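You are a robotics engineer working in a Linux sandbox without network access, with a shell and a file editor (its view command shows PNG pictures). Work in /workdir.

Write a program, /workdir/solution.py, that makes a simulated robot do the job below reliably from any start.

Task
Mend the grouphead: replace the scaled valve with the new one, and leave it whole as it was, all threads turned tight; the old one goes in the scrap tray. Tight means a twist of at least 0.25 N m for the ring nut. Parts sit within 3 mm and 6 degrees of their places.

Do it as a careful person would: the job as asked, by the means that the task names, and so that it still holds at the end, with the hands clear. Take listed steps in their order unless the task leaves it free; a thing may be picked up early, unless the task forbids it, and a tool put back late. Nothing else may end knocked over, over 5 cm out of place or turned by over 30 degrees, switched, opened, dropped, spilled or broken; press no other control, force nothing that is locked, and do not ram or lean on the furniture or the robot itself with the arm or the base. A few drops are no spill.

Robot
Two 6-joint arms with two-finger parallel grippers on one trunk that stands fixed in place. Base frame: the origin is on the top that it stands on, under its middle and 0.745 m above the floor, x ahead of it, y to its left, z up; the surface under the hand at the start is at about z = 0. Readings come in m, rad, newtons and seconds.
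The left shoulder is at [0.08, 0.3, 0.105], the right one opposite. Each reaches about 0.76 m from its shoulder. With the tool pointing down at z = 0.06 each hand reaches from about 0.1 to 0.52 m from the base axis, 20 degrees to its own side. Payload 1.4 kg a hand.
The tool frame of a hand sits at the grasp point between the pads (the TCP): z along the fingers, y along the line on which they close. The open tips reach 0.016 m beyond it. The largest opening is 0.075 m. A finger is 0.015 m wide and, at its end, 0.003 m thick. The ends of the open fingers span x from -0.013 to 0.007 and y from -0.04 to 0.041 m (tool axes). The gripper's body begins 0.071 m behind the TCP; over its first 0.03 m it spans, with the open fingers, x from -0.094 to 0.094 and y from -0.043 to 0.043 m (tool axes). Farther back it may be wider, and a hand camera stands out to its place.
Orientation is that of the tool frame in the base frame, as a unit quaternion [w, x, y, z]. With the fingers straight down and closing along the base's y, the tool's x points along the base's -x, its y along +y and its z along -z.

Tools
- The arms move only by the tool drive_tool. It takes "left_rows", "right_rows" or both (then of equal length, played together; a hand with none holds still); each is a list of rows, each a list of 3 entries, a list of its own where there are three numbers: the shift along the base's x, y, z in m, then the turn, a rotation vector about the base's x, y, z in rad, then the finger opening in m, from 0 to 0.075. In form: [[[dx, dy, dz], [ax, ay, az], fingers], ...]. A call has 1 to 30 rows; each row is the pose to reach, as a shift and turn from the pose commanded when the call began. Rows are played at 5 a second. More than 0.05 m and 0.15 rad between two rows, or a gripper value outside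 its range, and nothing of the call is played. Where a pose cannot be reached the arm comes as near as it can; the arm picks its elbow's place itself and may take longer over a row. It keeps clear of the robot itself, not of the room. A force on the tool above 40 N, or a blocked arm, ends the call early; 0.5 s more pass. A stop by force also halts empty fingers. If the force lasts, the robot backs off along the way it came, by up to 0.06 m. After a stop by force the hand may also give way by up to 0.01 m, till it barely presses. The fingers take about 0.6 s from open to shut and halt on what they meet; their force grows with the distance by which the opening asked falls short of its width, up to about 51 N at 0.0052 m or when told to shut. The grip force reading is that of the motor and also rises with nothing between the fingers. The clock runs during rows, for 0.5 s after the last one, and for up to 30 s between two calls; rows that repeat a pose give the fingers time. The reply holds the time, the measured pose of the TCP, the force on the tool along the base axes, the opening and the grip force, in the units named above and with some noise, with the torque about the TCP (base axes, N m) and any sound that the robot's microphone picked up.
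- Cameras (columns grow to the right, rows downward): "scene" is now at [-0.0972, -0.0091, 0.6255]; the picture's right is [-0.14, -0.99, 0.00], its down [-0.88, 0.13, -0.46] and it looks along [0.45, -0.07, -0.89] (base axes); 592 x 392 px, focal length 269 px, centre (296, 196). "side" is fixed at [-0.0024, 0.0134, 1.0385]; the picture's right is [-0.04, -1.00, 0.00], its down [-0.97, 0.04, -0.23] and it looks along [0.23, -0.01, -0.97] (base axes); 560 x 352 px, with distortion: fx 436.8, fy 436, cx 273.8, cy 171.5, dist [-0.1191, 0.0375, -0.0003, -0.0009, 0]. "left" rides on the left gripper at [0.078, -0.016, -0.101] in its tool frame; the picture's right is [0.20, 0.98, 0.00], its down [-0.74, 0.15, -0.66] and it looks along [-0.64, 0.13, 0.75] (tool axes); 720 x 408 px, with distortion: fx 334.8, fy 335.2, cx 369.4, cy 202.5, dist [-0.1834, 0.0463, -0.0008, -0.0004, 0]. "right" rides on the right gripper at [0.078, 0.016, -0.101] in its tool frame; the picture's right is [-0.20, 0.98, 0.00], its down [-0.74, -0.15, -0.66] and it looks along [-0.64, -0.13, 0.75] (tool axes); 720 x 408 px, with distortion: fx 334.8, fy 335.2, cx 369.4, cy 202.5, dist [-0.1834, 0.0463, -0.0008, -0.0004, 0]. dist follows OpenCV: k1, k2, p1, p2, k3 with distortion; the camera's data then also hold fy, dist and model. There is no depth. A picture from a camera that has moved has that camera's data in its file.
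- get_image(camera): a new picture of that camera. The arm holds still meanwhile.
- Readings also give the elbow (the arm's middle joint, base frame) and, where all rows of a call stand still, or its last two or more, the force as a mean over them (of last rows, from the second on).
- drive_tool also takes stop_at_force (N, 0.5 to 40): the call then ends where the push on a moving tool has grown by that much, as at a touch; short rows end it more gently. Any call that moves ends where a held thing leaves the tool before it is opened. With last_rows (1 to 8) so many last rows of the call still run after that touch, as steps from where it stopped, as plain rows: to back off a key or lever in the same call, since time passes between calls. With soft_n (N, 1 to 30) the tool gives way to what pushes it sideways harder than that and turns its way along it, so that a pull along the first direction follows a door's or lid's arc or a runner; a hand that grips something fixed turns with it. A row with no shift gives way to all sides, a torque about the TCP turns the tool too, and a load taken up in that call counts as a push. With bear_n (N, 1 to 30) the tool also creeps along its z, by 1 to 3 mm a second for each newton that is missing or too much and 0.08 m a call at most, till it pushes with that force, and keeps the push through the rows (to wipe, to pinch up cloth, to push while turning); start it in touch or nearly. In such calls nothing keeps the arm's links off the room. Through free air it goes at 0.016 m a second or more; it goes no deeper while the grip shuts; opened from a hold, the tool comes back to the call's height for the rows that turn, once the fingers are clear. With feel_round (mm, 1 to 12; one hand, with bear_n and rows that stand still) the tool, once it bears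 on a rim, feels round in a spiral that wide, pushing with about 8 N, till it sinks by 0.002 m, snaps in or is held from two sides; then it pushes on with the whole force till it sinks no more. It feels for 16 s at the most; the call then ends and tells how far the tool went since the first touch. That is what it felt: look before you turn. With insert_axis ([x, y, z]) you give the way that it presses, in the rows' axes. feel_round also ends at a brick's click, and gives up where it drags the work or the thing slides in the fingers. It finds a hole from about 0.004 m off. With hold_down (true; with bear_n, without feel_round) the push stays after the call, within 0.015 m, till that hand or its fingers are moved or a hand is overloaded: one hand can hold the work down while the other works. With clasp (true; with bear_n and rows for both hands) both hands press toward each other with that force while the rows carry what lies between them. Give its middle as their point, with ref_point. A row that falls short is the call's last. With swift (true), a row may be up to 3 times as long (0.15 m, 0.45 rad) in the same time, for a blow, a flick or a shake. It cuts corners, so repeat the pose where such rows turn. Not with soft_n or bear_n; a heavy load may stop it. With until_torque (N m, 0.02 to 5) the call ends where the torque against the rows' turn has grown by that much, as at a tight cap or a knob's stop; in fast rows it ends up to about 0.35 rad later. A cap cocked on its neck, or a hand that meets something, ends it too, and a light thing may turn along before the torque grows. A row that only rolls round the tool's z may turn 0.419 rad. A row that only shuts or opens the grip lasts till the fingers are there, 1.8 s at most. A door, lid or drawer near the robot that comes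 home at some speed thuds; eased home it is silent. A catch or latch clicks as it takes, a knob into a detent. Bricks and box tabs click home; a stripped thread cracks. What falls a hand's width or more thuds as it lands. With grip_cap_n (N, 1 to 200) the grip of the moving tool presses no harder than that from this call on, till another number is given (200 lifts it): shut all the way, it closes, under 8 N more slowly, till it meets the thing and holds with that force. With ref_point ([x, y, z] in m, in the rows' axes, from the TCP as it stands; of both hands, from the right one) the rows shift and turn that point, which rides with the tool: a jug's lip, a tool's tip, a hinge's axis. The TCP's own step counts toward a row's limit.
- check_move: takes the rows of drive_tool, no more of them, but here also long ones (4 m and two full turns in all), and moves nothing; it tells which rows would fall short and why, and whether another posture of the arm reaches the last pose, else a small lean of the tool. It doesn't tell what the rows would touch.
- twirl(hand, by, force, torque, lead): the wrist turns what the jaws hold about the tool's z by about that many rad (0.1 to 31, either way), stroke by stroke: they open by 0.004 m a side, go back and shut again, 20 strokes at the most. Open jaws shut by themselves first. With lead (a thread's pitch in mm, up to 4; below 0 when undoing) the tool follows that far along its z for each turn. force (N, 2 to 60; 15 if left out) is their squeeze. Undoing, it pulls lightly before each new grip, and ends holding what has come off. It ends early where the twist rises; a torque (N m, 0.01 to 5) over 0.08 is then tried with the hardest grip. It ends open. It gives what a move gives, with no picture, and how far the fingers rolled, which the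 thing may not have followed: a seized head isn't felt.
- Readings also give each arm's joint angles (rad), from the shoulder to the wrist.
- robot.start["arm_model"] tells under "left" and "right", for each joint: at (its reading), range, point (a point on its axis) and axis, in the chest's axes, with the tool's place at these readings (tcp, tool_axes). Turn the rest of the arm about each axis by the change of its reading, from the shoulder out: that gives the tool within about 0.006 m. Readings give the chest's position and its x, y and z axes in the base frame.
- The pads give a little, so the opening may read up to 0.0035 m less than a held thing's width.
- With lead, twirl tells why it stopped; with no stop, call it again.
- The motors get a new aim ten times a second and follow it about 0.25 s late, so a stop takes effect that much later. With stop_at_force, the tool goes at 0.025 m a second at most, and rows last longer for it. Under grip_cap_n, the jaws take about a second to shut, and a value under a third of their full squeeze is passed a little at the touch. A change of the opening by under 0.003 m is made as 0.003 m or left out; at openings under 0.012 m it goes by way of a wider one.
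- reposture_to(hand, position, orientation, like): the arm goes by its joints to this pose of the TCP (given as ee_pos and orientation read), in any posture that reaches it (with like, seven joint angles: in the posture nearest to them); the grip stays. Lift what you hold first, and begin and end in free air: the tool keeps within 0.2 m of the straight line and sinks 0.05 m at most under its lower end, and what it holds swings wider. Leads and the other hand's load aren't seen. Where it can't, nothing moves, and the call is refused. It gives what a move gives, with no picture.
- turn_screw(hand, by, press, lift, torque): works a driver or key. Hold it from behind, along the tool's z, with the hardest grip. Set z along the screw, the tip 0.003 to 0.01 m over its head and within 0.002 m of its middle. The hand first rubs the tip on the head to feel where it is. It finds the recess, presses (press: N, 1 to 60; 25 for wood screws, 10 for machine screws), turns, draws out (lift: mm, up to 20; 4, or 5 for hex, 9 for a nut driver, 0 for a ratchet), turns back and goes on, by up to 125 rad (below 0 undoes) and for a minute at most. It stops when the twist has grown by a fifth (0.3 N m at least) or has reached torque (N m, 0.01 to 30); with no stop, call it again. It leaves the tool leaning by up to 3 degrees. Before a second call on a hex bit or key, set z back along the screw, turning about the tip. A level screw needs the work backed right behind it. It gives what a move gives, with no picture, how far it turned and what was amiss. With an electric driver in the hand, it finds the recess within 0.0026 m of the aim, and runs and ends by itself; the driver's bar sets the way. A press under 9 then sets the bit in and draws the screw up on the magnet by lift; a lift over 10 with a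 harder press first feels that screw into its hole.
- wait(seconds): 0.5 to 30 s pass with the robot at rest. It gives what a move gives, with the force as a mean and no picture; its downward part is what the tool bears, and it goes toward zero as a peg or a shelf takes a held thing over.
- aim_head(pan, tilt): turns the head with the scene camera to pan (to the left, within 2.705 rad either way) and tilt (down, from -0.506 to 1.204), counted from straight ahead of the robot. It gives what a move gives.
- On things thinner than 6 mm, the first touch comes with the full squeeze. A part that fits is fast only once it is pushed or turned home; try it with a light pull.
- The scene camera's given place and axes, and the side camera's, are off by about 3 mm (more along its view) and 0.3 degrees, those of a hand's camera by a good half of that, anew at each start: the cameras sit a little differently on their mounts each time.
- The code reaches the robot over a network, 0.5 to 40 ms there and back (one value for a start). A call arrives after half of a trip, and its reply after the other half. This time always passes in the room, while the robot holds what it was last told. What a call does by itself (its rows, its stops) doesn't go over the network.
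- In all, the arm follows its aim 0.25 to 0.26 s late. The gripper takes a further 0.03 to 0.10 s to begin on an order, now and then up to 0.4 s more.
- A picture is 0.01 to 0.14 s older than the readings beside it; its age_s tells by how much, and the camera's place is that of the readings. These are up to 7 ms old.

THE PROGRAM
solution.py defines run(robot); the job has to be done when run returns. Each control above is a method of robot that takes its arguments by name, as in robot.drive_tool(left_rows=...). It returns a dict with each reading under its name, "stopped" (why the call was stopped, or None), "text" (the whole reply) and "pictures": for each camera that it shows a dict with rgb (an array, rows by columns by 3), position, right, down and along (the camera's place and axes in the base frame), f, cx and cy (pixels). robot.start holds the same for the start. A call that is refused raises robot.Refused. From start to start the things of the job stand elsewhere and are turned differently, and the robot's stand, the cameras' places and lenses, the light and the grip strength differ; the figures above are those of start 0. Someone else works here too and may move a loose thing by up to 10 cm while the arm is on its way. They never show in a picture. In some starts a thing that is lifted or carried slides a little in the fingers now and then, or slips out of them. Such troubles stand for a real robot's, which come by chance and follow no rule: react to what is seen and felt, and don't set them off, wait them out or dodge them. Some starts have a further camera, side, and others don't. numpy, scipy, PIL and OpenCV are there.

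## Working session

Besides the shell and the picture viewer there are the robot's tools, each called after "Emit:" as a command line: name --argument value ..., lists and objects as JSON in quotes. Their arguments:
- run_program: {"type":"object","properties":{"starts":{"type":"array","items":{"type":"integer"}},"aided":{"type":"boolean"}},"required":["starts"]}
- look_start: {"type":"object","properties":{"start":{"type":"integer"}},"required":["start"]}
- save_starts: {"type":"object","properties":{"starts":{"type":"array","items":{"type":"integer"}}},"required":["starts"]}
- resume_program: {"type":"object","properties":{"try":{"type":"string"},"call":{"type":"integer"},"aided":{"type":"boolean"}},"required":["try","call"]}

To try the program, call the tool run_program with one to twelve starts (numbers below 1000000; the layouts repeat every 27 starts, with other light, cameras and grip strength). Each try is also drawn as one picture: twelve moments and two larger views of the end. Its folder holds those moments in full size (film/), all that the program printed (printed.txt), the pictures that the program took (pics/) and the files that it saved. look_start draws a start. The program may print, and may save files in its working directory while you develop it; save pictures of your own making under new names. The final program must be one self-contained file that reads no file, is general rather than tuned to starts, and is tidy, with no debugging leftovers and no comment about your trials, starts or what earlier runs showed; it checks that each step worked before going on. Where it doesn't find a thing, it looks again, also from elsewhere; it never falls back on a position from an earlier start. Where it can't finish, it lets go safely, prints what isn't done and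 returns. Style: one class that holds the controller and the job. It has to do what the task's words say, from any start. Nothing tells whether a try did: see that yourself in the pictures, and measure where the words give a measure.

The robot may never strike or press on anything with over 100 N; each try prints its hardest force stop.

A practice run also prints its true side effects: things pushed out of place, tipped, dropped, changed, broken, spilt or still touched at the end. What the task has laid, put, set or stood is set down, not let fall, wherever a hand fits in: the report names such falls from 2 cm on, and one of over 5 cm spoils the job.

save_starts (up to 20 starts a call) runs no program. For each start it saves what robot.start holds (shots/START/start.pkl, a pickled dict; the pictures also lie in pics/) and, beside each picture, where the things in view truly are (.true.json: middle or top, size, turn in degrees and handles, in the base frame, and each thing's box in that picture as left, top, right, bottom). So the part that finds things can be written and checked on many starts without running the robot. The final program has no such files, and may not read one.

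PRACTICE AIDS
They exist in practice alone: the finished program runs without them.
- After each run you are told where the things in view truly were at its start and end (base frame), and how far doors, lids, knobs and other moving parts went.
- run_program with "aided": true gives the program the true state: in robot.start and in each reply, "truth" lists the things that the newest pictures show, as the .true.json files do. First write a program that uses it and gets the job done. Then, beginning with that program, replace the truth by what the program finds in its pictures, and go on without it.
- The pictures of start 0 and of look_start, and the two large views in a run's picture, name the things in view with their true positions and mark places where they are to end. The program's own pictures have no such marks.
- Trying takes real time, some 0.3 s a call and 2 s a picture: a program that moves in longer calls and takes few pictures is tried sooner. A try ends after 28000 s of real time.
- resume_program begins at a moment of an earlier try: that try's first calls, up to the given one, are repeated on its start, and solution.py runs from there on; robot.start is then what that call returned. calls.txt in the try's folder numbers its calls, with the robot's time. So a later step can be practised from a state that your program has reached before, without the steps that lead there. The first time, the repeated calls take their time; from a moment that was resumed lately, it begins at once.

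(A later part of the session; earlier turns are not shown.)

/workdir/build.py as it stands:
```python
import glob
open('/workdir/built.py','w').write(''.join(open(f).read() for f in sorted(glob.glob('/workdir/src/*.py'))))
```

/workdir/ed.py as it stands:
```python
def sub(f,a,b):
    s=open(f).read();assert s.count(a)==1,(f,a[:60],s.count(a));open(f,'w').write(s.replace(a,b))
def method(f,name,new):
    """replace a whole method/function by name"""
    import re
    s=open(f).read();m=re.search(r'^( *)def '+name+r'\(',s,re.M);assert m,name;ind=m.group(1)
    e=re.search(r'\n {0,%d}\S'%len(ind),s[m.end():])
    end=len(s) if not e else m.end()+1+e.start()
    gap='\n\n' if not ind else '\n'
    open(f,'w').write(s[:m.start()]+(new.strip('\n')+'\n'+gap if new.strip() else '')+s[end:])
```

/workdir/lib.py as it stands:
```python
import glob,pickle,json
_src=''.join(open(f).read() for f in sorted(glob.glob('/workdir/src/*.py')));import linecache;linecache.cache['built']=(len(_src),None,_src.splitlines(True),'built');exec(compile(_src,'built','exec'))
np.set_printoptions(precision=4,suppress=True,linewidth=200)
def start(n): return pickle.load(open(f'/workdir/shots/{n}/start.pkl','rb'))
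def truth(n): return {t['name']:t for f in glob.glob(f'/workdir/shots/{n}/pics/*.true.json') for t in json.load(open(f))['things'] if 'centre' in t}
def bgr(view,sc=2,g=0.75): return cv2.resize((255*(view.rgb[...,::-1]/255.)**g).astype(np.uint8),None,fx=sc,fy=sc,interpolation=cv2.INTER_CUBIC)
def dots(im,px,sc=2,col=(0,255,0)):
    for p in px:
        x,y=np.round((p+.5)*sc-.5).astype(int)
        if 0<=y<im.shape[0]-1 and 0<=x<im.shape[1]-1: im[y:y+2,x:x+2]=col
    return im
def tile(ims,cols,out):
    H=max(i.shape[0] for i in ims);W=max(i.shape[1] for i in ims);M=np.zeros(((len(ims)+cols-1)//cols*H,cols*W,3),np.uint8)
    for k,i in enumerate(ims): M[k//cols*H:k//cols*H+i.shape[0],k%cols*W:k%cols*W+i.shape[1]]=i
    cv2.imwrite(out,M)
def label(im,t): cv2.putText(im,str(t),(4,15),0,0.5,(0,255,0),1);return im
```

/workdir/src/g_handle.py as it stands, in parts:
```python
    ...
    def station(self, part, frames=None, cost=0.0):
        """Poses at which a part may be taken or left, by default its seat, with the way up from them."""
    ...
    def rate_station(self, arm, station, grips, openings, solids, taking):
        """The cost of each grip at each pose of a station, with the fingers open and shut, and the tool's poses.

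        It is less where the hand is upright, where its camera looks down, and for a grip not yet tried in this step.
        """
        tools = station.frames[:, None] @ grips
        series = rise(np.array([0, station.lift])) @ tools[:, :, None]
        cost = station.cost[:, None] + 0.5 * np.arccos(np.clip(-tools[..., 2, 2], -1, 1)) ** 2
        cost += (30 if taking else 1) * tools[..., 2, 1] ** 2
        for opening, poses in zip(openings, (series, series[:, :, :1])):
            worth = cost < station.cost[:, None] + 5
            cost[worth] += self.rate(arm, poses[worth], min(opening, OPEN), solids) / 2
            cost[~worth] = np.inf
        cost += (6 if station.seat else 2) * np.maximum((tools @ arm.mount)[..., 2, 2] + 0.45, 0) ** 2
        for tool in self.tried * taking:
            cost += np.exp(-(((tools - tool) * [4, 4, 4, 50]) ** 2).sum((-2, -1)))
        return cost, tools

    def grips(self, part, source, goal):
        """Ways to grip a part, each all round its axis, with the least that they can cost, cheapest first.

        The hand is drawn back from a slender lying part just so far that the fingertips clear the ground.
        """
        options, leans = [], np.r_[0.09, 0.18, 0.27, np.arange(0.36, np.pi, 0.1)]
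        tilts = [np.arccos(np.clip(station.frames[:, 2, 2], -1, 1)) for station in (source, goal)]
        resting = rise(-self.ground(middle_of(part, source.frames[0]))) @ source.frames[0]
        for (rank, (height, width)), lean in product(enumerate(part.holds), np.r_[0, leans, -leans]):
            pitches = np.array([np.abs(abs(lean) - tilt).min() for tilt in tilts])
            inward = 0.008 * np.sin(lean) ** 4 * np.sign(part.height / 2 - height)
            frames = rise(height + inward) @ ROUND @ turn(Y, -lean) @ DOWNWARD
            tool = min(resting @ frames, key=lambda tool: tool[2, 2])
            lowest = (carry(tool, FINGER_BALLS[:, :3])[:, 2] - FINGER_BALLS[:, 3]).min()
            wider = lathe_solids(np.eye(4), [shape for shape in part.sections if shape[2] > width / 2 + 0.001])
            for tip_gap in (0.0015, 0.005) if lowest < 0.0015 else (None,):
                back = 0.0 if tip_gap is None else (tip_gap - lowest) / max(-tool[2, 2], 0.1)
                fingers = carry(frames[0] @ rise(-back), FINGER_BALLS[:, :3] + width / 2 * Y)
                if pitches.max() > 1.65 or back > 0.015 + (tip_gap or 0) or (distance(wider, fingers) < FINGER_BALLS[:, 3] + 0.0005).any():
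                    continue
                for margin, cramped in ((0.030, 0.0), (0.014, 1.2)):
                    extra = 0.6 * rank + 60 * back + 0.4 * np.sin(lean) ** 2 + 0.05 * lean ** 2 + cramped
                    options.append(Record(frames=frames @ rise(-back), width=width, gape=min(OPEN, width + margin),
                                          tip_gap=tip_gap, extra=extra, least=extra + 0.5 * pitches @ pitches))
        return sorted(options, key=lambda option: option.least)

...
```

```bash
cd /workdir; cat > t2.py <<'E'
from ed import *
G='src/g_handle.py'
c="        cost += (6 if station.seat else 2) * np.maximum((tools @ arm.mount)[..., 2, 2] + 0.45, 0) ** 2\n"
sub(G,c,"")
sub(G,"        for opening, poses in zip(",c.replace('6 if','8 if')+"        for opening, poses in zip(")
sub(G,"back > 0.015 + (tip_gap or 0) or","back > 0.0168 or")
sub(G,"0.6 * rank + 60 * back","0.6 * rank + 150 * back")
E
python t2.py; (python t.py 29 48 51 > tmp/a.txt 2>&1 &  python t.py 52 53 27 > tmp/b.txt 2>&1; wait); cat tmp/a.txt tmp/b.txt
```

```text
### 29 [412.9 -52.3  17.7] 115
 plan new valve none 0.7s
 plan new valve: right cost 5.52 lean 61 pitch 38 gape 0.038 tip 0.0015 inhand [-46.6   0.   41.8] 5.1s
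 plan new valve: right cost 9.89 lean 124 pitch 9 gape 0.038 tip 0.005 inhand [ 45.    0.  -16.1] 2.5s
   leave cost 6.87 [ 327.8 -187.7    9. ] 99 q [ 0.35  0.13  2.12  0.79  1.17 -1.12] gap 1.0
 plan new valve: left cost 4.79 lean 66 pitch 33 gape 0.038 tip 0.0015 inhand [-48.   -0.   35.8] 1.3s
   leave cost 1.20 seat 0 q [0.   0.23 2.2  1.05 0.5  1.11] gap 4.3
### 48 [ 383.  -195.7    8.9] 99
 plan new valve: left cost 4.71 lean 61 pitch 38 gape 0.038 tip 0.0015 inhand [-46.6   0.   41.8] 1.2s
   leave cost 0.87 seat 0 q [-0.02  0.34  1.96  1.11  0.51  1.17] gap 10.1
### 51 [358.6 -68.1  20.8] 100
 plan new valve: left cost 5.09 lean 66 pitch 34 gape 0.038 tip 0.0015 inhand [-48.   -0.   36.5] 1.4s
   leave cost 1.22 seat 0 q [0.18 0.39 2.   1.12 0.45 1.13] gap 4.2
### 52 [ 413.1 -141.2   17.5] 115
 plan new valve none 0.4s
 plan new valve: right cost 5.30 lean 61 pitch 38 gape 0.038 tip 0.0015 inhand [-46.6   0.   41.8] 4.0s
 plan new valve: right cost 10.28 lean 112 pitch 3 gape 0.038 tip 0.005 inhand [48.2  0.  -7. ] 2.5s
   leave cost 7.14 [208.4 195.8  21. ] 99 q [ 1.3   0.86  0.97  1.22  1.26 -1.88] gap -1.6
 plan new valve: left cost 4.83 lean 61 pitch 38 gape 0.038 tip 0.0015 inhand [-46.6   0.   41.8] 2.0s
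   leave cost 0.90 seat 0 q [0.17 0.34 1.96 1.14 0.52 1.24] gap 10.2
### 53 [ 248.9 -321.8    9.4] 100
 plan new valve none 1.6s
 plan new valve: right cost 5.27 lean 61 pitch 38 gape 0.038 tip 0.0015 inhand [-46.6   0.   41.8] 5.2s
 plan new valve: right cost 9.24 lean 112 pitch 13 gape 0.038 tip 0.005 inhand [48.2  0.  -3.3] 4.0s
   leave cost 5.73 [203.2 145.8  21. ] 99 q [ 1.25  0.89  0.9   1.18  1.5  -0.33] gap 4.7
 plan new valve: left cost 4.85 lean 61 pitch 38 gape 0.038 tip 0.0015 inhand [-46.6   0.   41.8] 1.7s
   leave cost 0.90 seat 0 q [0.34 0.46 1.77 1.17 0.51 1.24] gap 10.2
### 27 [301.3 -78.   42.8] 0
 plan new valve: left cost 0.45 lean 10 pitch 11 gape 0.038 tip None inhand [10.4 -0.  57.1] 0.7s
   leave cost 0.38 seat 0 q [ 0.62  0.11  1.72  1.15  1.55 -0.06] gap 4.1
```

```bash
cd /workdir; cat solution.py; python build.py; wc -l src/*.py built.py; ls runs | tail -5
```

```text
import sys;sys.path.insert(0,'/workdir')
from harness import *
def run(robot): play(robot)
    84 src/a_head.py
   143 src/b_geometry.py
   253 src/c_vision.py
   341 src/d_core.py
   240 src/e_look.py
   162 src/f_find.py
   237 src/g_handle.py
   206 src/h_job.py
  1666 built.py
  3332 total
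022_start52
022_start53
023_start21
023_start24
023_start26
```

```bash
cd /workdir; cat harness.py; cat show.sh; cat src/a_head.py
```

```text
from lib import *
import time,copy,traceback,os
class Tap:
    """logs all calls"""
    def __init__(s,robot):
        s.r=robot;s.start=robot.start;s.Refused=robot.Refused;s.log=[('start',{},robot.start)];s.truth={};s.note(robot.start);s.n=0;s.hook=None
    def note(s,r):
        for t in r.get('truth',[]) or []:
            if 'centre' in t: s.truth[t['name']]=t
    def __getattr__(s,name):
        def f(**k):
            if s.hook: s.hook(name,k)
            r=getattr(s.r,name)(**k);s.log.append((name,k,r));s.note(r);s.n+=1
            x=[l for l in r['text'].split('\n') if l and not l.startswith(('left_','right_','chest','head','clock','taken','left joints','right joints'))]
            if x: print('   !!',s.n,name,x)
            return r
        return f
def mm(v): return np.round(np.asarray(v)*1000,1)
def tilt(f): return int(round(np.degrees(np.arccos(np.clip(f[2,2],-1,1)))))
_fit_edges=fit_edges;LAST=[None]
import lib
def _spy(*a,**k):
    LAST[0]=_fit_edges(*a,**k);return LAST[0]
lib.fit_edges=_spy;lib.ATTEMPTS=5
class Dbg(Mender):
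    def snap(s,camera):
        v=super().snap(camera)
        if camera=='scene': s.keep('look%03d'%s.robot.n,arm='scene')
        return v
    def look(s,arm):
        before=s.tool(arm);v=super().look(arm);after=s.tool(arm);f=LAST[0]
        print(f'  look {s.robot.n} {arm.name} ok={v.tracked} found',f.found,f.share.round(2),'jump',mm(after[:3,3]-before[:3,3]),np.degrees(turn_between(before,after)).round(1),'head',mm(s.mean[HEAD]))
        s.keep('look%03d'%s.robot.n,arm=arm.name);return v
    def keep(s,name,**k):
        d={a:b for a,b in vars(s).items() if a!='robot'};d['n']=s.robot.n;d.update(k);d['reading']={a:b for a,b in s.reading.items() if a!='pictures'}
        if d['scene'] is not None: d['scene']=Record(rgb=d['scene'].rgb.astype(np.uint8)) if name.startswith('step') else None
        pickle.dump(d,open(name+'.pkl','wb'))
    def load(s,f):
        d=pickle.load(open(f,'rb'));vars(s).update(d);s.robot.n=d['n']
        s.tried=[]
        if s.scene is not None: s.scene.rgb=s.scene.rgb.astype(np.float32)
        for p,spec in zip(s.parts,(NUT,COVER,SPRING,OLD_VALVE,NEW_VALVE)): vars(p).update(spec)
    def plan(s,part,source,goal):
        t=time.time();p=super().plan(part,source,goal)
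        if p.cost<np.inf: print(f' plan {part.name}: {p.arm.name} cost {p.cost:.2f} lean {180-tilt(p.in_hand)} pitch {180-tilt(p.tool)} gape {p.gape:.3f} tip {p.tip_gap} inhand',mm(p.in_hand[:3,3]),f'{time.time()-t:.1f}s')
        else: print(' plan',part.name,'none',f'{time.time()-t:.1f}s')
        return p
    def settle(s,arm,tool,*a):
        n=s.robot.n;super().settle(arm,tool,*a);print(f'  settle {s.robot.n} n={s.robot.n-n} miss',mm(s.miss(arm,tool)))
    def lower(s,arm,tool,*a,**k):
        n=s.robot.n;r=super().lower(arm,tool,*a,**k);print(f' lower {s.robot.n} {arm.held.name if arm.held else None} n={s.robot.n-n} miss',mm(s.miss(arm,tool)),'F',s.reading[arm.name+'_ft_force']);return r
    def stroke(s,arm,angle,*a,**k):
        z=s.tool(arm)[2,3];r=super().stroke(arm,angle,*a,**k);R=s.reading
        print(f'  stroke {s.robot.n} {angle:.2f} whole {r} loos {s.nut.loosened*1000:.2f} dz {(s.tool(arm)[2,3]-z)*1000:.1f} F',R[arm.name+'_ft_force'],'T',R[arm.name+'_ft_torque']);return r
    def rises(s,arm):
        r=super().rises(arm);print('  rises',r);return r
    def tighten(s,arm,grips):
        n=s.robot.n;r=super().tighten(arm,grips);print(' tighten',r,'loos',mm(s.nut.loosened),[x[2][arm.name+'_ft_torque'][2] for x in s.robot.log[n-s.robot.n:] if x[0]=='drive_tool'][-16:]);return r
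    def versus(s,part,frame):
        t=s.robot.truth.get(part.name);b=s.robot.truth.get('white parts board')
        if not t or not b: return f'tilt {tilt(frame)}'
        b=b['centre'];w=carry(s.board,(np.array(t['centre'])-[b[0]+0.015,b[1],0])[None])[0]
        return f"err {mm(middle_of(part,frame)-w)} tilt {tilt(frame)}/{t['tilt']}"
    def near(s,part,point):
        t=time.time();f,m=super().near(part,point);print(f' near {s.robot.n} {part.name}',mm(point),f'merit {m:.2f}',mm(middle_of(part,f)),s.versus(part,f),f'{time.time()-t:.0f}s');return f,m

    def on_stack(s,part,views):
        f,m=super().on_stack(part,views);print(f' on_stack {s.robot.n} {part.name} views {len(views)} merit {m:.2f}',mm((f-s.seat(part))[:3,3]),s.versus(part,f));return f,m

    def confirm(s,part,view):
        old=part.frame
        try: super().confirm(part,view)
        finally: print(f' confirm {s.robot.n} {part.name} {LAST[0].found[0]:.0f}/{LAST[0].count[0]:.0f} moved',mm(LAST[0].mean[:3]),'before',s.versus(part,old),'after',s.versus(part,part.frame) if part.frame is not None else '')
    def fit_held(s,arm,view,swing):
        old=s.tool(arm)@arm.in_hand;r=super().fit_held(arm,view,swing)
        if not swing or r.seen>0.5: print(f' held {s.robot.n} {arm.held.name} seen {r.seen:.2f} foot',mm((r.frame-old)[:3,3]),'before',s.versus(arm.held,old),'after',s.versus(arm.held,r.frame))
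        return r
    skip=0
    def persist(s,step,*parts):
        if s.skip>0: s.skip-=1;return True
        print('== step',s.robot.n,step.__name__,*[p.name for p in parts]);s.keep('step%03d'%s.robot.n);return super().persist(step,*parts)
    def back_off(s):
        s.keep('step%03d'%s.robot.n);super().back_off()
def guard(tap,f):
    import contextlib
    with open('dbg.txt','w',buffering=1) as out,contextlib.redirect_stdout(out):
        try: f()
        except Exception: print('CRASH',traceback.format_exc())
    pickle.dump(tap.log,open('log.pkl','wb'))
    L=[l[:110] for l in open('dbg.txt').read().split('\n') if l.startswith(('Mishap','CRASH','Not done','The group')) or 'leant' in l]
    print('\n'.join(L[:7]+L[7:][-1:]))



def play(robot,resume={},cls=Dbg):
    """resume: start -> (run, call, steps to skip)"""
    S=int(os.getcwd().split('start')[-1].split('_')[0])
    if S in resume:
        robot.start=start(S);tap=Tap(robot);m=cls(tap);run,n,skip=resume[S]
        m.load(glob.glob(f'/workdir/runs/{run:03d}_start{S}*/step{n:03d}.pkl')[0]);m.skip=skip;tap.log+=[('skipped',{},{})]*n
    else: tap=Tap(robot);m=cls(tap)
    guard(tap,m.mend)
#!/bin/bash
f=$(ls -d /workdir/runs/$1_start$2)/dbg.txt; [ -f $f ] || f=${f%dbg.txt}printed.txt
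grep -v '^  [a-z]' $f | grep -v '^$' | cut -c1-${3:-175}
"""Replace the scaled valve of a grouphead with the new one.

The ring nut, the cover and the spring come off and are stood on the board, the old valve is laid
in the scrap tray, the new one goes in, and the rest goes back in reverse order. The hand cameras
track the edges of the board and the grouphead, which tells where the soft arms truly are.
Lengths are in metres and angles in radians.
"""
from itertools import product
from types import SimpleNamespace as Record

import cv2
import numpy as np
from scipy.spatial.transform import Rotation

X, Y, Z = np.eye(3)
HANDS = ('left', 'right')
JOINTS = [0, 1, 3, 4, 5, 6]
DARK, LIGHT, ANY, BRASS, RED, STRIPED = range(6)  # how a thing stands out from what lies behind it

# The shapes of the things. Board and grouphead have their origin under the valve's axis.
BOARD_TOP = 0.012
BOARD = (-0.140, -0.250, 0.0), (0.110, 0.250, BOARD_TOP)
SOCKETS, SOCKET_TOP = ((0.0452, -0.1352), (0.0452, -0.1953)), 0.0275
PEG = (0.050, 0.120)
PLATE = (-0.1101, -0.060, BOARD_TOP), (0.065, 0.060, 0.0267)
UPRIGHT = (0.0503, -0.045, 0.020), (0.0625, 0.045, 0.0832)
MOUTH_TOP, BORE = 0.097, 0.0128
MOUTH = [(0.085, MOUTH_TOP, 0.018, BRASS)]
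TRAY, TRAY_FLOOR = ((-0.045, -0.055, 0.0), (0.045, 0.055, 0.022)), 0.004
LEAFLET_LEAN = 0.48  # the leaflet has its origin in the middle of its front foot
LEAFLET = (0.0, -0.210, 0.0), (0.004, 0.210, 0.297)
LEAFLET_PANEL = (0.0, -0.194, 0.024), (0.0, -0.057, 0.118)
PITCH, THREAD = 0.002, 0.0064  # the nut's rise for each turn, and until it is free
TIGHT = 0.55  # the twist in N m as it is read, which includes the wrist's friction
ATTEMPTS = 8
BENCH = -0.47, 0.62  # the arms stay between these values of y

# The parts: sections (bottom, top, radius, look) along the axis, rings (height, radius) on the end
# faces, the height of the foot when fitted, how far above that it is already guided, the fingers'
# squeeze in newtons and, the best first, the tilts at which it rests and the heights and widths to take it at.
NUT = dict(name='ring nut', sections=[(0.0, 0.019, 0.0236, BRASS)], rings=[(0.0, 0.0185), (0.019, 0.0138)],
           seat=0.087, guided=0.004, rests=(0, np.pi / 2), squeeze=40, holds=[(0.020, 0.047), (-0.001, 0.047)])
COVER = dict(name='valve cover', rings=[(0.0, 0.009), (0.046, 0.0097)],
             sections=[(0.0, 0.012, 0.0123, BRASS), (0.012, 0.015, 0.0175, ANY), (0.015, 0.043, 0.0127, ANY),
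                       (0.043, 0.046, 0.0097, ANY)],
             seat=0.085, guided=0.006, rests=(0, 1.73), squeeze=30, holds=[(0.039, 0.0254), (-0.006, 0.0246)])
SPRING = dict(name='valve spring', sections=[(0.001, 0.037, 0.0075, STRIPED)], rings=[],
              seat=0.079, guided=0.012, rests=(0, np.pi / 2), squeeze=15, holds=[(0.038, 0.0164), (0.027, 0.0164)])
NEW_VALVE = dict(name='new valve', rings=[],
                 sections=[(0.0, 0.012, 0.003, BRASS), (0.012, 0.014, 0.0105, DARK), (0.014, 0.019, 0.011, BRASS),
                           (0.019, 0.062, 0.004, BRASS)],
                 seat=0.060, guided=0.010, rests=(1.73, 0), squeeze=30,
                 holds=[(0.058, 0.008), (0.046, 0.008), (0.008, 0.022), (0.036, 0.008)])
OLD_VALVE = dict(NEW_VALVE, name='scaled valve',
                 sections=[(*shape, ANY if look == BRASS else look) for *shape, look in NEW_VALVE['sections']])

# The hand in the tool frame; a finger's y counts from its inner face.
OPEN, RELEASE = 0.075, 0.018
DOWNWARD = np.diag([-1.0, 1.0, -1.0, 1.0])
FINGER_EDGES = [((0.0072, 0.0070, -0.0136), (0.0072, 0.0023, 0.0124), Y),
                ((0.0059, 0.0, 0.0144), (-0.0044, 0.0, 0.0144), Z),
                ((-0.0044, 0.0, 0.0144), (-0.0171, 0.0, 0.0001), -X),
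                ((-0.0171, 0.0, 0.0001), (-0.0266, 0.0, -0.0139), -X)]
FINGER_HULL = np.array([(0.007, 0, 0.0145), (0.0075, 0.0025, 0.013), (-0.0045, 0, 0.0145), (-0.017, 0, 0),
                        (0.0075, 0.007, -0.014), (-0.027, 0, -0.014), (0.0075, 0.026, -0.050), (0.0075, 0.026, -0.072),
                        (0.0075, 0, -0.072), (-0.045, 0.003, -0.045), (-0.045, 0.003, -0.072)])
FINGER_BALLS = np.array([(0.005, 0.001, 0.0142, 0.002), (-0.003, 0.001, 0.0142, 0.002), (0.004, 0.002, 0.003, 0.004),
                         (-0.011, 0.002, 0.003, 0.004), (0.002, 0.003, -0.012, 0.006), (-0.020, 0.003, -0.012, 0.007),
                         (-0.002, 0.008, -0.030, 0.012), (-0.030, 0.006, -0.032, 0.012), (-0.004, 0.014, -0.055, 0.018),
                         (-0.045, 0.012, -0.056, 0.018)])
HAND_BALLS = np.array([(x, y, z, 0.024) for x, z in ((-0.076, -0.068), (-0.040, -0.078), (-0.005, -0.085))
                       for y in (-0.045, 0, 0.045)]
                      + [(0.085, 0, -0.110, 0.036), (0.040, 0, -0.130, 0.022),
                         (-0.044, 0, -0.125, 0.045), (-0.044, 0, -0.166, 0.045)])

# The belief: for each arm the steady joint errors, the shift of its foot, the joint errors that pass
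# with the posture, the error of its camera's mount and the joints' sag when the hand is held level;
# then how the grouphead has shifted. The links also trail their motors by the gears' play.
STEADY, FOOT, PASSING, MOUNT, SAG = slice(0, 6), slice(6, 9), slice(9, 15), slice(15, 21), slice(21, 27)
ARM_MEAN = np.r_[np.zeros(21), 0, 0.001, 0.006, 0.008, 0, 0]
ARM_SPREAD = np.r_[[0.03] * 6, 0.007, 0.007, 0.003, [0.004] * 6, 0.0012, 0.0012, 0.0022, [0.002] * 3,
                   0, 0.003, 0.007, 0.005, 0, 0]
HEAD = slice(54, 57)
PLAY = np.array([0.0024, 0.0006, 0, 0, 0.0014, 0.0015])
```

Emit:
run_program --starts '[56,59,75,78,79,80,83,86,102,105,106,107]' --aided true

```text
start 56: the program ran to its end; ended at 879 s after 474 calls; force stops 0; side effects: none; picture: runs/024_start56/film.png
truly, at the start (base frame, m): new valve middle [0.41, -0.05, 0.017], turned -146.0 degrees; valve cover middle [0.3, 0.125, 0.108], turned -90.0 degrees; ring nut middle [0.3, 0.125, 0.096], turned -90.0 degrees; scrap tray top [0.256, -0.009, 0.016], turned 88.0 degrees; grouphead leaflet middle [0.544, 0.22, 0.133], turned -85.0 degrees; spare grouphead middle [0.278, 0.125, 0.055], turned -90.0 degrees; white parts board middle [0.285, 0.125, 0.014], turned -90.0 degrees; scrap tray middle [0.256, -0.009, 0.023], turned -92.0 degrees
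truly, at the end (base frame, m): new valve middle [0.3, 0.125, 0.091], turned -115.0 degrees; valve cover middle [0.3, 0.125, 0.108], turned -90.0 degrees; ring nut middle [0.3, 0.125, 0.096], turned -154.0 degrees; scaled valve middle [0.257, -0.008, 0.025], turned -108.0 degrees; scrap tray top [0.256, -0.009, 0.016], turned 88.0 degrees; spare grouphead middle [0.278, 0.125, 0.055], turned -90.0 degrees; white parts board middle [0.285, 0.125, 0.014], turned -90.0 degrees; scrap tray middle [0.256, -0.009, 0.023], turned -92.0 degrees; grouphead leaflet middle [0.544, 0.22, 0.133], turned -85.0 degrees
Mishap: the fingers missed the new valve
Mishap: the valve cover does not go down
The grouphead is mended.

start 59: the program ran to its end; ended at 1058 s after 482 calls; force stops 0; side effects: none; picture: runs/024_start59/film.png
truly, at the start (base frame, m): new valve middle [0.438, -0.079, 0.009], turned 60.0 degrees; valve cover middle [0.3, 0.075, 0.108], turned -90.0 degrees; ring nut middle [0.3, 0.075, 0.096], turned -90.0 degrees; scrap tray top [0.23, -0.09, 0.016], turned 90.0 degrees; grouphead leaflet middle [0.553, 0.143, 0.133], turned -87.0 degrees; spare grouphead middle [0.278, 0.075, 0.055], turned -90.0 degrees; white parts board middle [0.285, 0.075, 0.014], turned -90.0 degrees; scrap tray middle [0.23, -0.09, 0.023], turned -90.0 degrees
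truly, at the end (base frame, m): new valve middle [0.299, 0.076, 0.091], turned -101.0 degrees; valve cover middle [0.3, 0.076, 0.108], turned -86.0 degrees; ring nut middle [0.3, 0.075, 0.096], turned 2.0 degrees; scaled valve middle [0.228, -0.089, 0.025], turned 36.0 degrees; scrap tray top [0.23, -0.09, 0.016], turned 90.0 degrees; scrap tray middle [0.23, -0.09, 0.023], turned -90.0 degrees; spare grouphead middle [0.277, 0.075, 0.055], turned -90.0 degrees; white parts board middle [0.285, 0.075, 0.014], turned -90.0 degrees; grouphead leaflet middle [0.553, 0.143, 0.133], turned -87.0 degrees
Mishap: the ring nut slipped out of the fingers
Mishap: the left arm does not reach
The grouphead is mended.

start 75: the program ran to its end; ended at 1078 s after 453 calls; force stops 0; side effects: none; picture: runs/024_start75/film.png
truly, at the start (base frame, m): new valve middle [0.38, -0.194, 0.009], turned 76.0 degrees; valve cover middle [0.35, 0.125, 0.108], turned -90.0 degrees; ring nut middle [0.35, 0.125, 0.096], turned -90.0 degrees; scrap tray top [0.28, -0.04, 0.016], turned 90.0 degrees; spare grouphead middle [0.328, 0.125, 0.055], turned -90.0 degrees; white parts board middle [0.335, 0.125, 0.014], turned -90.0 degrees; grouphead leaflet middle [0.608, 0.232, 0.133], turned -92.0 degrees; scrap tray middle [0.28, -0.04, 0.023], turned -90.0 degrees
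truly, at the end (base frame, m): new valve middle [0.35, 0.125, 0.091], turned -178.0 degrees; valve cover middle [0.35, 0.125, 0.108], turned -94.0 degrees; ring nut middle [0.35, 0.125, 0.096], turned -71.0 degrees; scaled valve middle [0.274, -0.045, 0.025], turned 12.0 degrees; scrap tray top [0.28, -0.04, 0.016], turned 90.0 degrees; scrap tray middle [0.28, -0.04, 0.023], turned -90.0 degrees; spare grouphead middle [0.327, 0.125, 0.055], turned -90.0 degrees; white parts board middle [0.335, 0.125, 0.014], turned -90.0 degrees; grouphead leaflet middle [0.608, 0.232, 0.133], turned -92.0 degrees
The grouphead is mended.

start 78: the program ran to its end; ended at 636 s after 364 calls; force stops 0; side effects: none; picture: runs/024_start78/film.png
truly, at the start (base frame, m): new valve middle [0.36, -0.067, 0.021], turned 159.0 degrees; valve cover middle [0.3, 0.075, 0.108], turned -90.0 degrees; ring nut middle [0.3, 0.075, 0.096], turned -90.0 degrees; scrap tray top [0.23, -0.09, 0.016], turned 90.0 degrees; grouphead leaflet middle [0.531, 0.112, 0.133], turned -88.0 degrees; spare grouphead middle [0.278, 0.075, 0.055], turned -90.0 degrees; white parts board middle [0.285, 0.075, 0.014], turned -90.0 degrees; scrap tray middle [0.23, -0.09, 0.023], turned -90.0 degrees
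truly, at the end (base frame, m): new valve middle [0.299, 0.075, 0.091], turned -7.0 degrees; valve cover middle [0.3, 0.075, 0.108], turned -91.0 degrees; ring nut middle [0.3, 0.075, 0.096], turned 70.0 degrees; scaled valve middle [0.235, -0.092, 0.025], turned -139.0 degrees; scrap tray top [0.23, -0.09, 0.016], turned 90.0 degrees; scrap tray middle [0.23, -0.09, 0.023], turned -90.0 degrees; spare grouphead middle [0.278, 0.075, 0.055], turned -90.0 degrees; white parts board middle [0.285, 0.075, 0.014], turned -90.0 degrees; grouphead leaflet middle [0.531, 0.112, 0.133], turned -88.0 degrees
The grouphead is mended.

start 79: the program ran to its end; ended at 694 s after 397 calls; force stops 0; side effects: none; picture: runs/024_start79/film.png
truly, at the start (base frame, m): new valve middle [0.411, -0.141, 0.017], turned 78.0 degrees; valve cover middle [0.3, 0.075, 0.108], turned -90.0 degrees; ring nut middle [0.3, 0.075, 0.096], turned -90.0 degrees; scrap tray top [0.23, -0.09, 0.016], turned 90.0 degrees; grouphead leaflet middle [0.531, 0.218, 0.133], turned -90.0 degrees; spare grouphead middle [0.278, 0.075, 0.055], turned -90.0 degrees; white parts board middle [0.285, 0.075, 0.014], turned -90.0 degrees; scrap tray middle [0.23, -0.09, 0.023], turned -90.0 degrees
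truly, at the end (base frame, m): new valve middle [0.299, 0.076, 0.091], turned -155.0 degrees; valve cover middle [0.3, 0.075, 0.108], turned -91.0 degrees; ring nut middle [0.3, 0.075, 0.096], turned 77.0 degrees; scaled valve middle [0.232, -0.091, 0.025], turned -138.0 degrees; scrap tray top [0.23, -0.09, 0.016], turned 90.0 degrees; scrap tray middle [0.23, -0.09, 0.023], turned -90.0 degrees; grouphead leaflet middle [0.531, 0.218, 0.133], turned -90.0 degrees; spare grouphead middle [0.277, 0.075, 0.055], turned -90.0 degrees; white parts board middle [0.285, 0.075, 0.014], turned -90.0 degrees
The grouphead is mended.

start 80: the program ran to its end; ended at 694 s after 386 calls; force stops 0; side effects: none; picture: runs/024_start80/film.png
truly, at the start (base frame, m): new valve middle [0.251, -0.321, 0.009], turned -28.0 degrees; valve cover middle [0.3, 0.025, 0.108], turned -90.0 degrees; ring nut middle [0.3, 0.025, 0.096], turned -90.0 degrees; scrap tray top [0.247, -0.131, 0.016], turned 72.0 degrees; scrap tray middle [0.247, -0.131, 0.023], turned -108.0 degrees; grouphead leaflet middle [0.55, 0.096, 0.133], turned -94.0 degrees; spare grouphead middle [0.278, 0.025, 0.055], turned -90.0 degrees; white parts board middle [0.285, 0.025, 0.014], turned -90.0 degrees
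truly, at the end (base frame, m): new valve middle [0.3, 0.026, 0.091], turned 162.0 degrees; valve cover middle [0.3, 0.026, 0.108], turned -82.0 degrees; ring nut middle [0.3, 0.025, 0.096], turned 43.0 degrees; scaled valve middle [0.248, -0.131, 0.025], turned 66.0 degrees; scrap tray top [0.247, -0.131, 0.016], turned 72.0 degrees; scrap tray middle [0.247, -0.131, 0.023], turned -108.0 degrees; spare grouphead middle [0.277, 0.025, 0.055], turned -90.0 degrees; white parts board middle [0.285, 0.025, 0.014], turned -90.0 degrees
The grouphead is mended.

start 83: the program ran to its end; ended at 1166 s after 536 calls; force stops 0; side effects: none; picture: runs/024_start83/film.png
truly, at the start (base frame, m): new valve middle [0.41, -0.05, 0.017], turned -146.0 degrees; valve cover middle [0.3, 0.125, 0.108], turned -90.0 degrees; ring nut middle [0.3, 0.125, 0.096], turned -90.0 degrees; scrap tray top [0.256, -0.009, 0.016], turned 88.0 degrees; grouphead leaflet middle [0.544, 0.22, 0.133], turned -85.0 degrees; spare grouphead middle [0.278, 0.125, 0.055], turned -90.0 degrees; white parts board middle [0.285, 0.125, 0.014], turned -90.0 degrees; scrap tray middle [0.256, -0.009, 0.023], turned -92.0 degrees
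truly, at the end (base frame, m): new valve middle [0.299, 0.125, 0.091], turned -23.0 degrees; valve cover middle [0.3, 0.125, 0.108], turned -93.0 degrees; ring nut middle [0.3, 0.125, 0.096], turned 123.0 degrees; scaled valve middle [0.256, -0.01, 0.025], turned -108.0 degrees; scrap tray top [0.256, -0.009, 0.016], turned 88.0 degrees; spare grouphead middle [0.277, 0.125, 0.055], turned -90.0 degrees; white parts board middle [0.285, 0.125, 0.014], turned -90.0 degrees; scrap tray middle [0.256, -0.009, 0.023], turned -92.0 degrees; grouphead leaflet middle [0.544, 0.22, 0.133], turned -85.0 degrees
Mishap: the new valve does not go down
Mishap: the new valve does not go down
The grouphead is mended.

start 86: the program ran to its end; ended at 718 s after 405 calls; force stops 0; side effects: none; picture: runs/024_start86/film.png
truly, at the start (base frame, m): new valve middle [0.438, -0.079, 0.009], turned 60.0 degrees; valve cover middle [0.3, 0.075, 0.108], turned -90.0 degrees; ring nut middle [0.3, 0.075, 0.096], turned -90.0 degrees; scrap tray top [0.23, -0.09, 0.016], turned 90.0 degrees; grouphead leaflet middle [0.553, 0.143, 0.133], turned -87.0 degrees; spare grouphead middle [0.278, 0.075, 0.055], turned -90.0 degrees; white parts board middle [0.285, 0.075, 0.014], turned -90.0 degrees; scrap tray middle [0.23, -0.09, 0.023], turned -90.0 degrees
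truly, at the end (base frame, m): new valve middle [0.3, 0.074, 0.091], turned -101.0 degrees; valve cover middle [0.3, 0.075, 0.108], turned -89.0 degrees; ring nut middle [0.3, 0.075, 0.096], turned -127.0 degrees; scaled valve middle [0.225, -0.091, 0.025], turned 45.0 degrees; scrap tray top [0.23, -0.09, 0.016], turned 90.0 degrees; scrap tray middle [0.23, -0.09, 0.023], turned -90.0 degrees; spare grouphead middle [0.278, 0.075, 0.055], turned -90.0 degrees; white parts board middle [0.285, 0.075, 0.014], turned -90.0 degrees; grouphead leaflet middle [0.553, 0.143, 0.133], turned -87.0 degrees
The grouphead is mended.

start 102: the program ran to its end; ended at 1103 s after 460 calls; force stops 0; side effects: none; picture: runs/024_start102/film.png
truly, at the start (base frame, m): new valve middle [0.38, -0.194, 0.009], turned 76.0 degrees; valve cover middle [0.35, 0.125, 0.108], turned -90.0 degrees; ring nut middle [0.35, 0.125, 0.096], turned -90.0 degrees; scrap tray top [0.28, -0.04, 0.016], turned 90.0 degrees; spare grouphead middle [0.328, 0.125, 0.055], turned -90.0 degrees; white parts board middle [0.335, 0.125, 0.014], turned -90.0 degrees; grouphead leaflet middle [0.608, 0.232, 0.133], turned -92.0 degrees; scrap tray middle [0.28, -0.04, 0.023], turned -90.0 degrees
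truly, at the end (base frame, m): new valve middle [0.349, 0.125, 0.091], turned -180.0 degrees; valve cover middle [0.349, 0.125, 0.108], turned -92.0 degrees; ring nut middle [0.35, 0.125, 0.096], turned -68.0 degrees; scaled valve middle [0.281, -0.044, 0.025], turned -89.0 degrees; scrap tray top [0.28, -0.04, 0.016], turned 90.0 degrees; scrap tray middle [0.28, -0.04, 0.023], turned -90.0 degrees; spare grouphead middle [0.327, 0.125, 0.055], turned -90.0 degrees; white parts board middle [0.335, 0.125, 0.014], turned -90.0 degrees; grouphead leaflet middle [0.608, 0.232, 0.133], turned -92.0 degrees
Mishap: the valve cover does not go down
The grouphead is mended.

start 105: the program ran to its end; ended at 861 s after 309 calls; force stops 0; side effects: none; picture: runs/024_start105/film.png
truly, at the start (base frame, m): new valve middle [0.36, -0.067, 0.021], turned 159.0 degrees; valve cover middle [0.3, 0.075, 0.108], turned -90.0 degrees; ring nut middle [0.3, 0.075, 0.096], turned -90.0 degrees; scrap tray top [0.23, -0.09, 0.016], turned 90.0 degrees; grouphead leaflet middle [0.531, 0.112, 0.133], turned -88.0 degrees; spare grouphead middle [0.278, 0.075, 0.055], turned -90.0 degrees; white parts board middle [0.285, 0.075, 0.014], turned -90.0 degrees; scrap tray middle [0.23, -0.09, 0.023], turned -90.0 degrees
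truly, at the end (base frame, m): new valve middle [0.421, -0.06, 0.013], turned -138.0 degrees; valve spring middle [0.284, 0.195, 0.031], turned -70.0 degrees; valve cover middle [0.365, 0.274, 0.035], turned -46.0 degrees; ring nut middle [0.245, 0.275, 0.022], turned -147.0 degrees; scaled valve middle [0.234, -0.093, 0.025], turned -138.0 degrees; scrap tray top [0.23, -0.09, 0.016], turned 90.0 degrees; spare grouphead middle [0.277, 0.075, 0.055], turned -90.0 degrees; white parts board middle [0.285, 0.075, 0.014], turned -90.0 degrees; scrap tray middle [0.23, -0.09, 0.023], turned -90.0 degrees; grouphead leaflet middle [0.531, 0.112, 0.133], turned -88.0 degrees
Mishap: the fingers missed the new valve
Mishap: the new valve slipped out of the fingers
Mishap: no arm can move the new valve
Mishap: no arm can move the new valve
Mishap: the new valve is not to be seen
Not done: fit the new valve; fit the valve spring; fit the valve cover; fit the ring nut; tighten the ring nut

start 106: the program ran to its end; ended at 661 s after 381 calls; force stops 0; side effects: none; picture: runs/024_start106/film.png
truly, at the start (base frame, m): new valve middle [0.411, -0.141, 0.017], turned 78.0 degrees; valve cover middle [0.3, 0.075, 0.108], turned -90.0 degrees; ring nut middle [0.3, 0.075, 0.096], turned -90.0 degrees; scrap tray top [0.23, -0.09, 0.016], turned 90.0 degrees; grouphead leaflet middle [0.531, 0.218, 0.133], turned -90.0 degrees; spare grouphead middle [0.278, 0.075, 0.055], turned -90.0 degrees; white parts board middle [0.285, 0.075, 0.014], turned -90.0 degrees; scrap tray middle [0.23, -0.09, 0.023], turned -90.0 degrees
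truly, at the end (base frame, m): new valve middle [0.299, 0.075, 0.091], turned -150.0 degrees; valve cover middle [0.299, 0.075, 0.108], turned -87.0 degrees; ring nut middle [0.3, 0.075, 0.096], turned 46.0 degrees; scaled valve middle [0.232, -0.091, 0.025], turned -137.0 degrees; scrap tray top [0.23, -0.09, 0.016], turned 90.0 degrees; scrap tray middle [0.23, -0.09, 0.023], turned -90.0 degrees; grouphead leaflet middle [0.531, 0.218, 0.133], turned -90.0 degrees; spare grouphead middle [0.277, 0.075, 0.055], turned -90.0 degrees; white parts board middle [0.285, 0.075, 0.014], turned -90.0 degrees
The grouphead is mended.

start 107: the program ran to its end; ended at 670 s after 385 calls; force stops 0; side effects: none; picture: runs/024_start107/film.png
truly, at the start (base frame, m): new valve middle [0.251, -0.321, 0.009], turned -28.0 degrees; valve cover middle [0.3, 0.025, 0.108], turned -90.0 degrees; ring nut middle [0.3, 0.025, 0.096], turned -90.0 degrees; scrap tray top [0.247, -0.131, 0.016], turned 72.0 degrees; scrap tray middle [0.247, -0.131, 0.023], turned -108.0 degrees; grouphead leaflet middle [0.55, 0.096, 0.133], turned -94.0 degrees; spare grouphead middle [0.278, 0.025, 0.055], turned -90.0 degrees; white parts board middle [0.285, 0.025, 0.014], turned -90.0 degrees
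truly, at the end (base frame, m): new valve middle [0.3, 0.025, 0.091], turned 42.0 degrees; valve cover middle [0.3, 0.025, 0.108], turned -88.0 degrees; ring nut middle [0.3, 0.025, 0.096], turned 29.0 degrees; scaled valve middle [0.244, -0.135, 0.025], turned 69.0 degrees; scrap tray top [0.247, -0.131, 0.016], turned 72.0 degrees; scrap tray middle [0.247, -0.131, 0.023], turned -108.0 degrees; spare grouphead middle [0.277, 0.025, 0.055], turned -90.0 degrees; white parts board middle [0.285, 0.025, 0.014], turned -90.0 degrees; grouphead leaflet middle [0.55, 0.096, 0.133], turned -94.0 degrees
The grouphead is mended.
```

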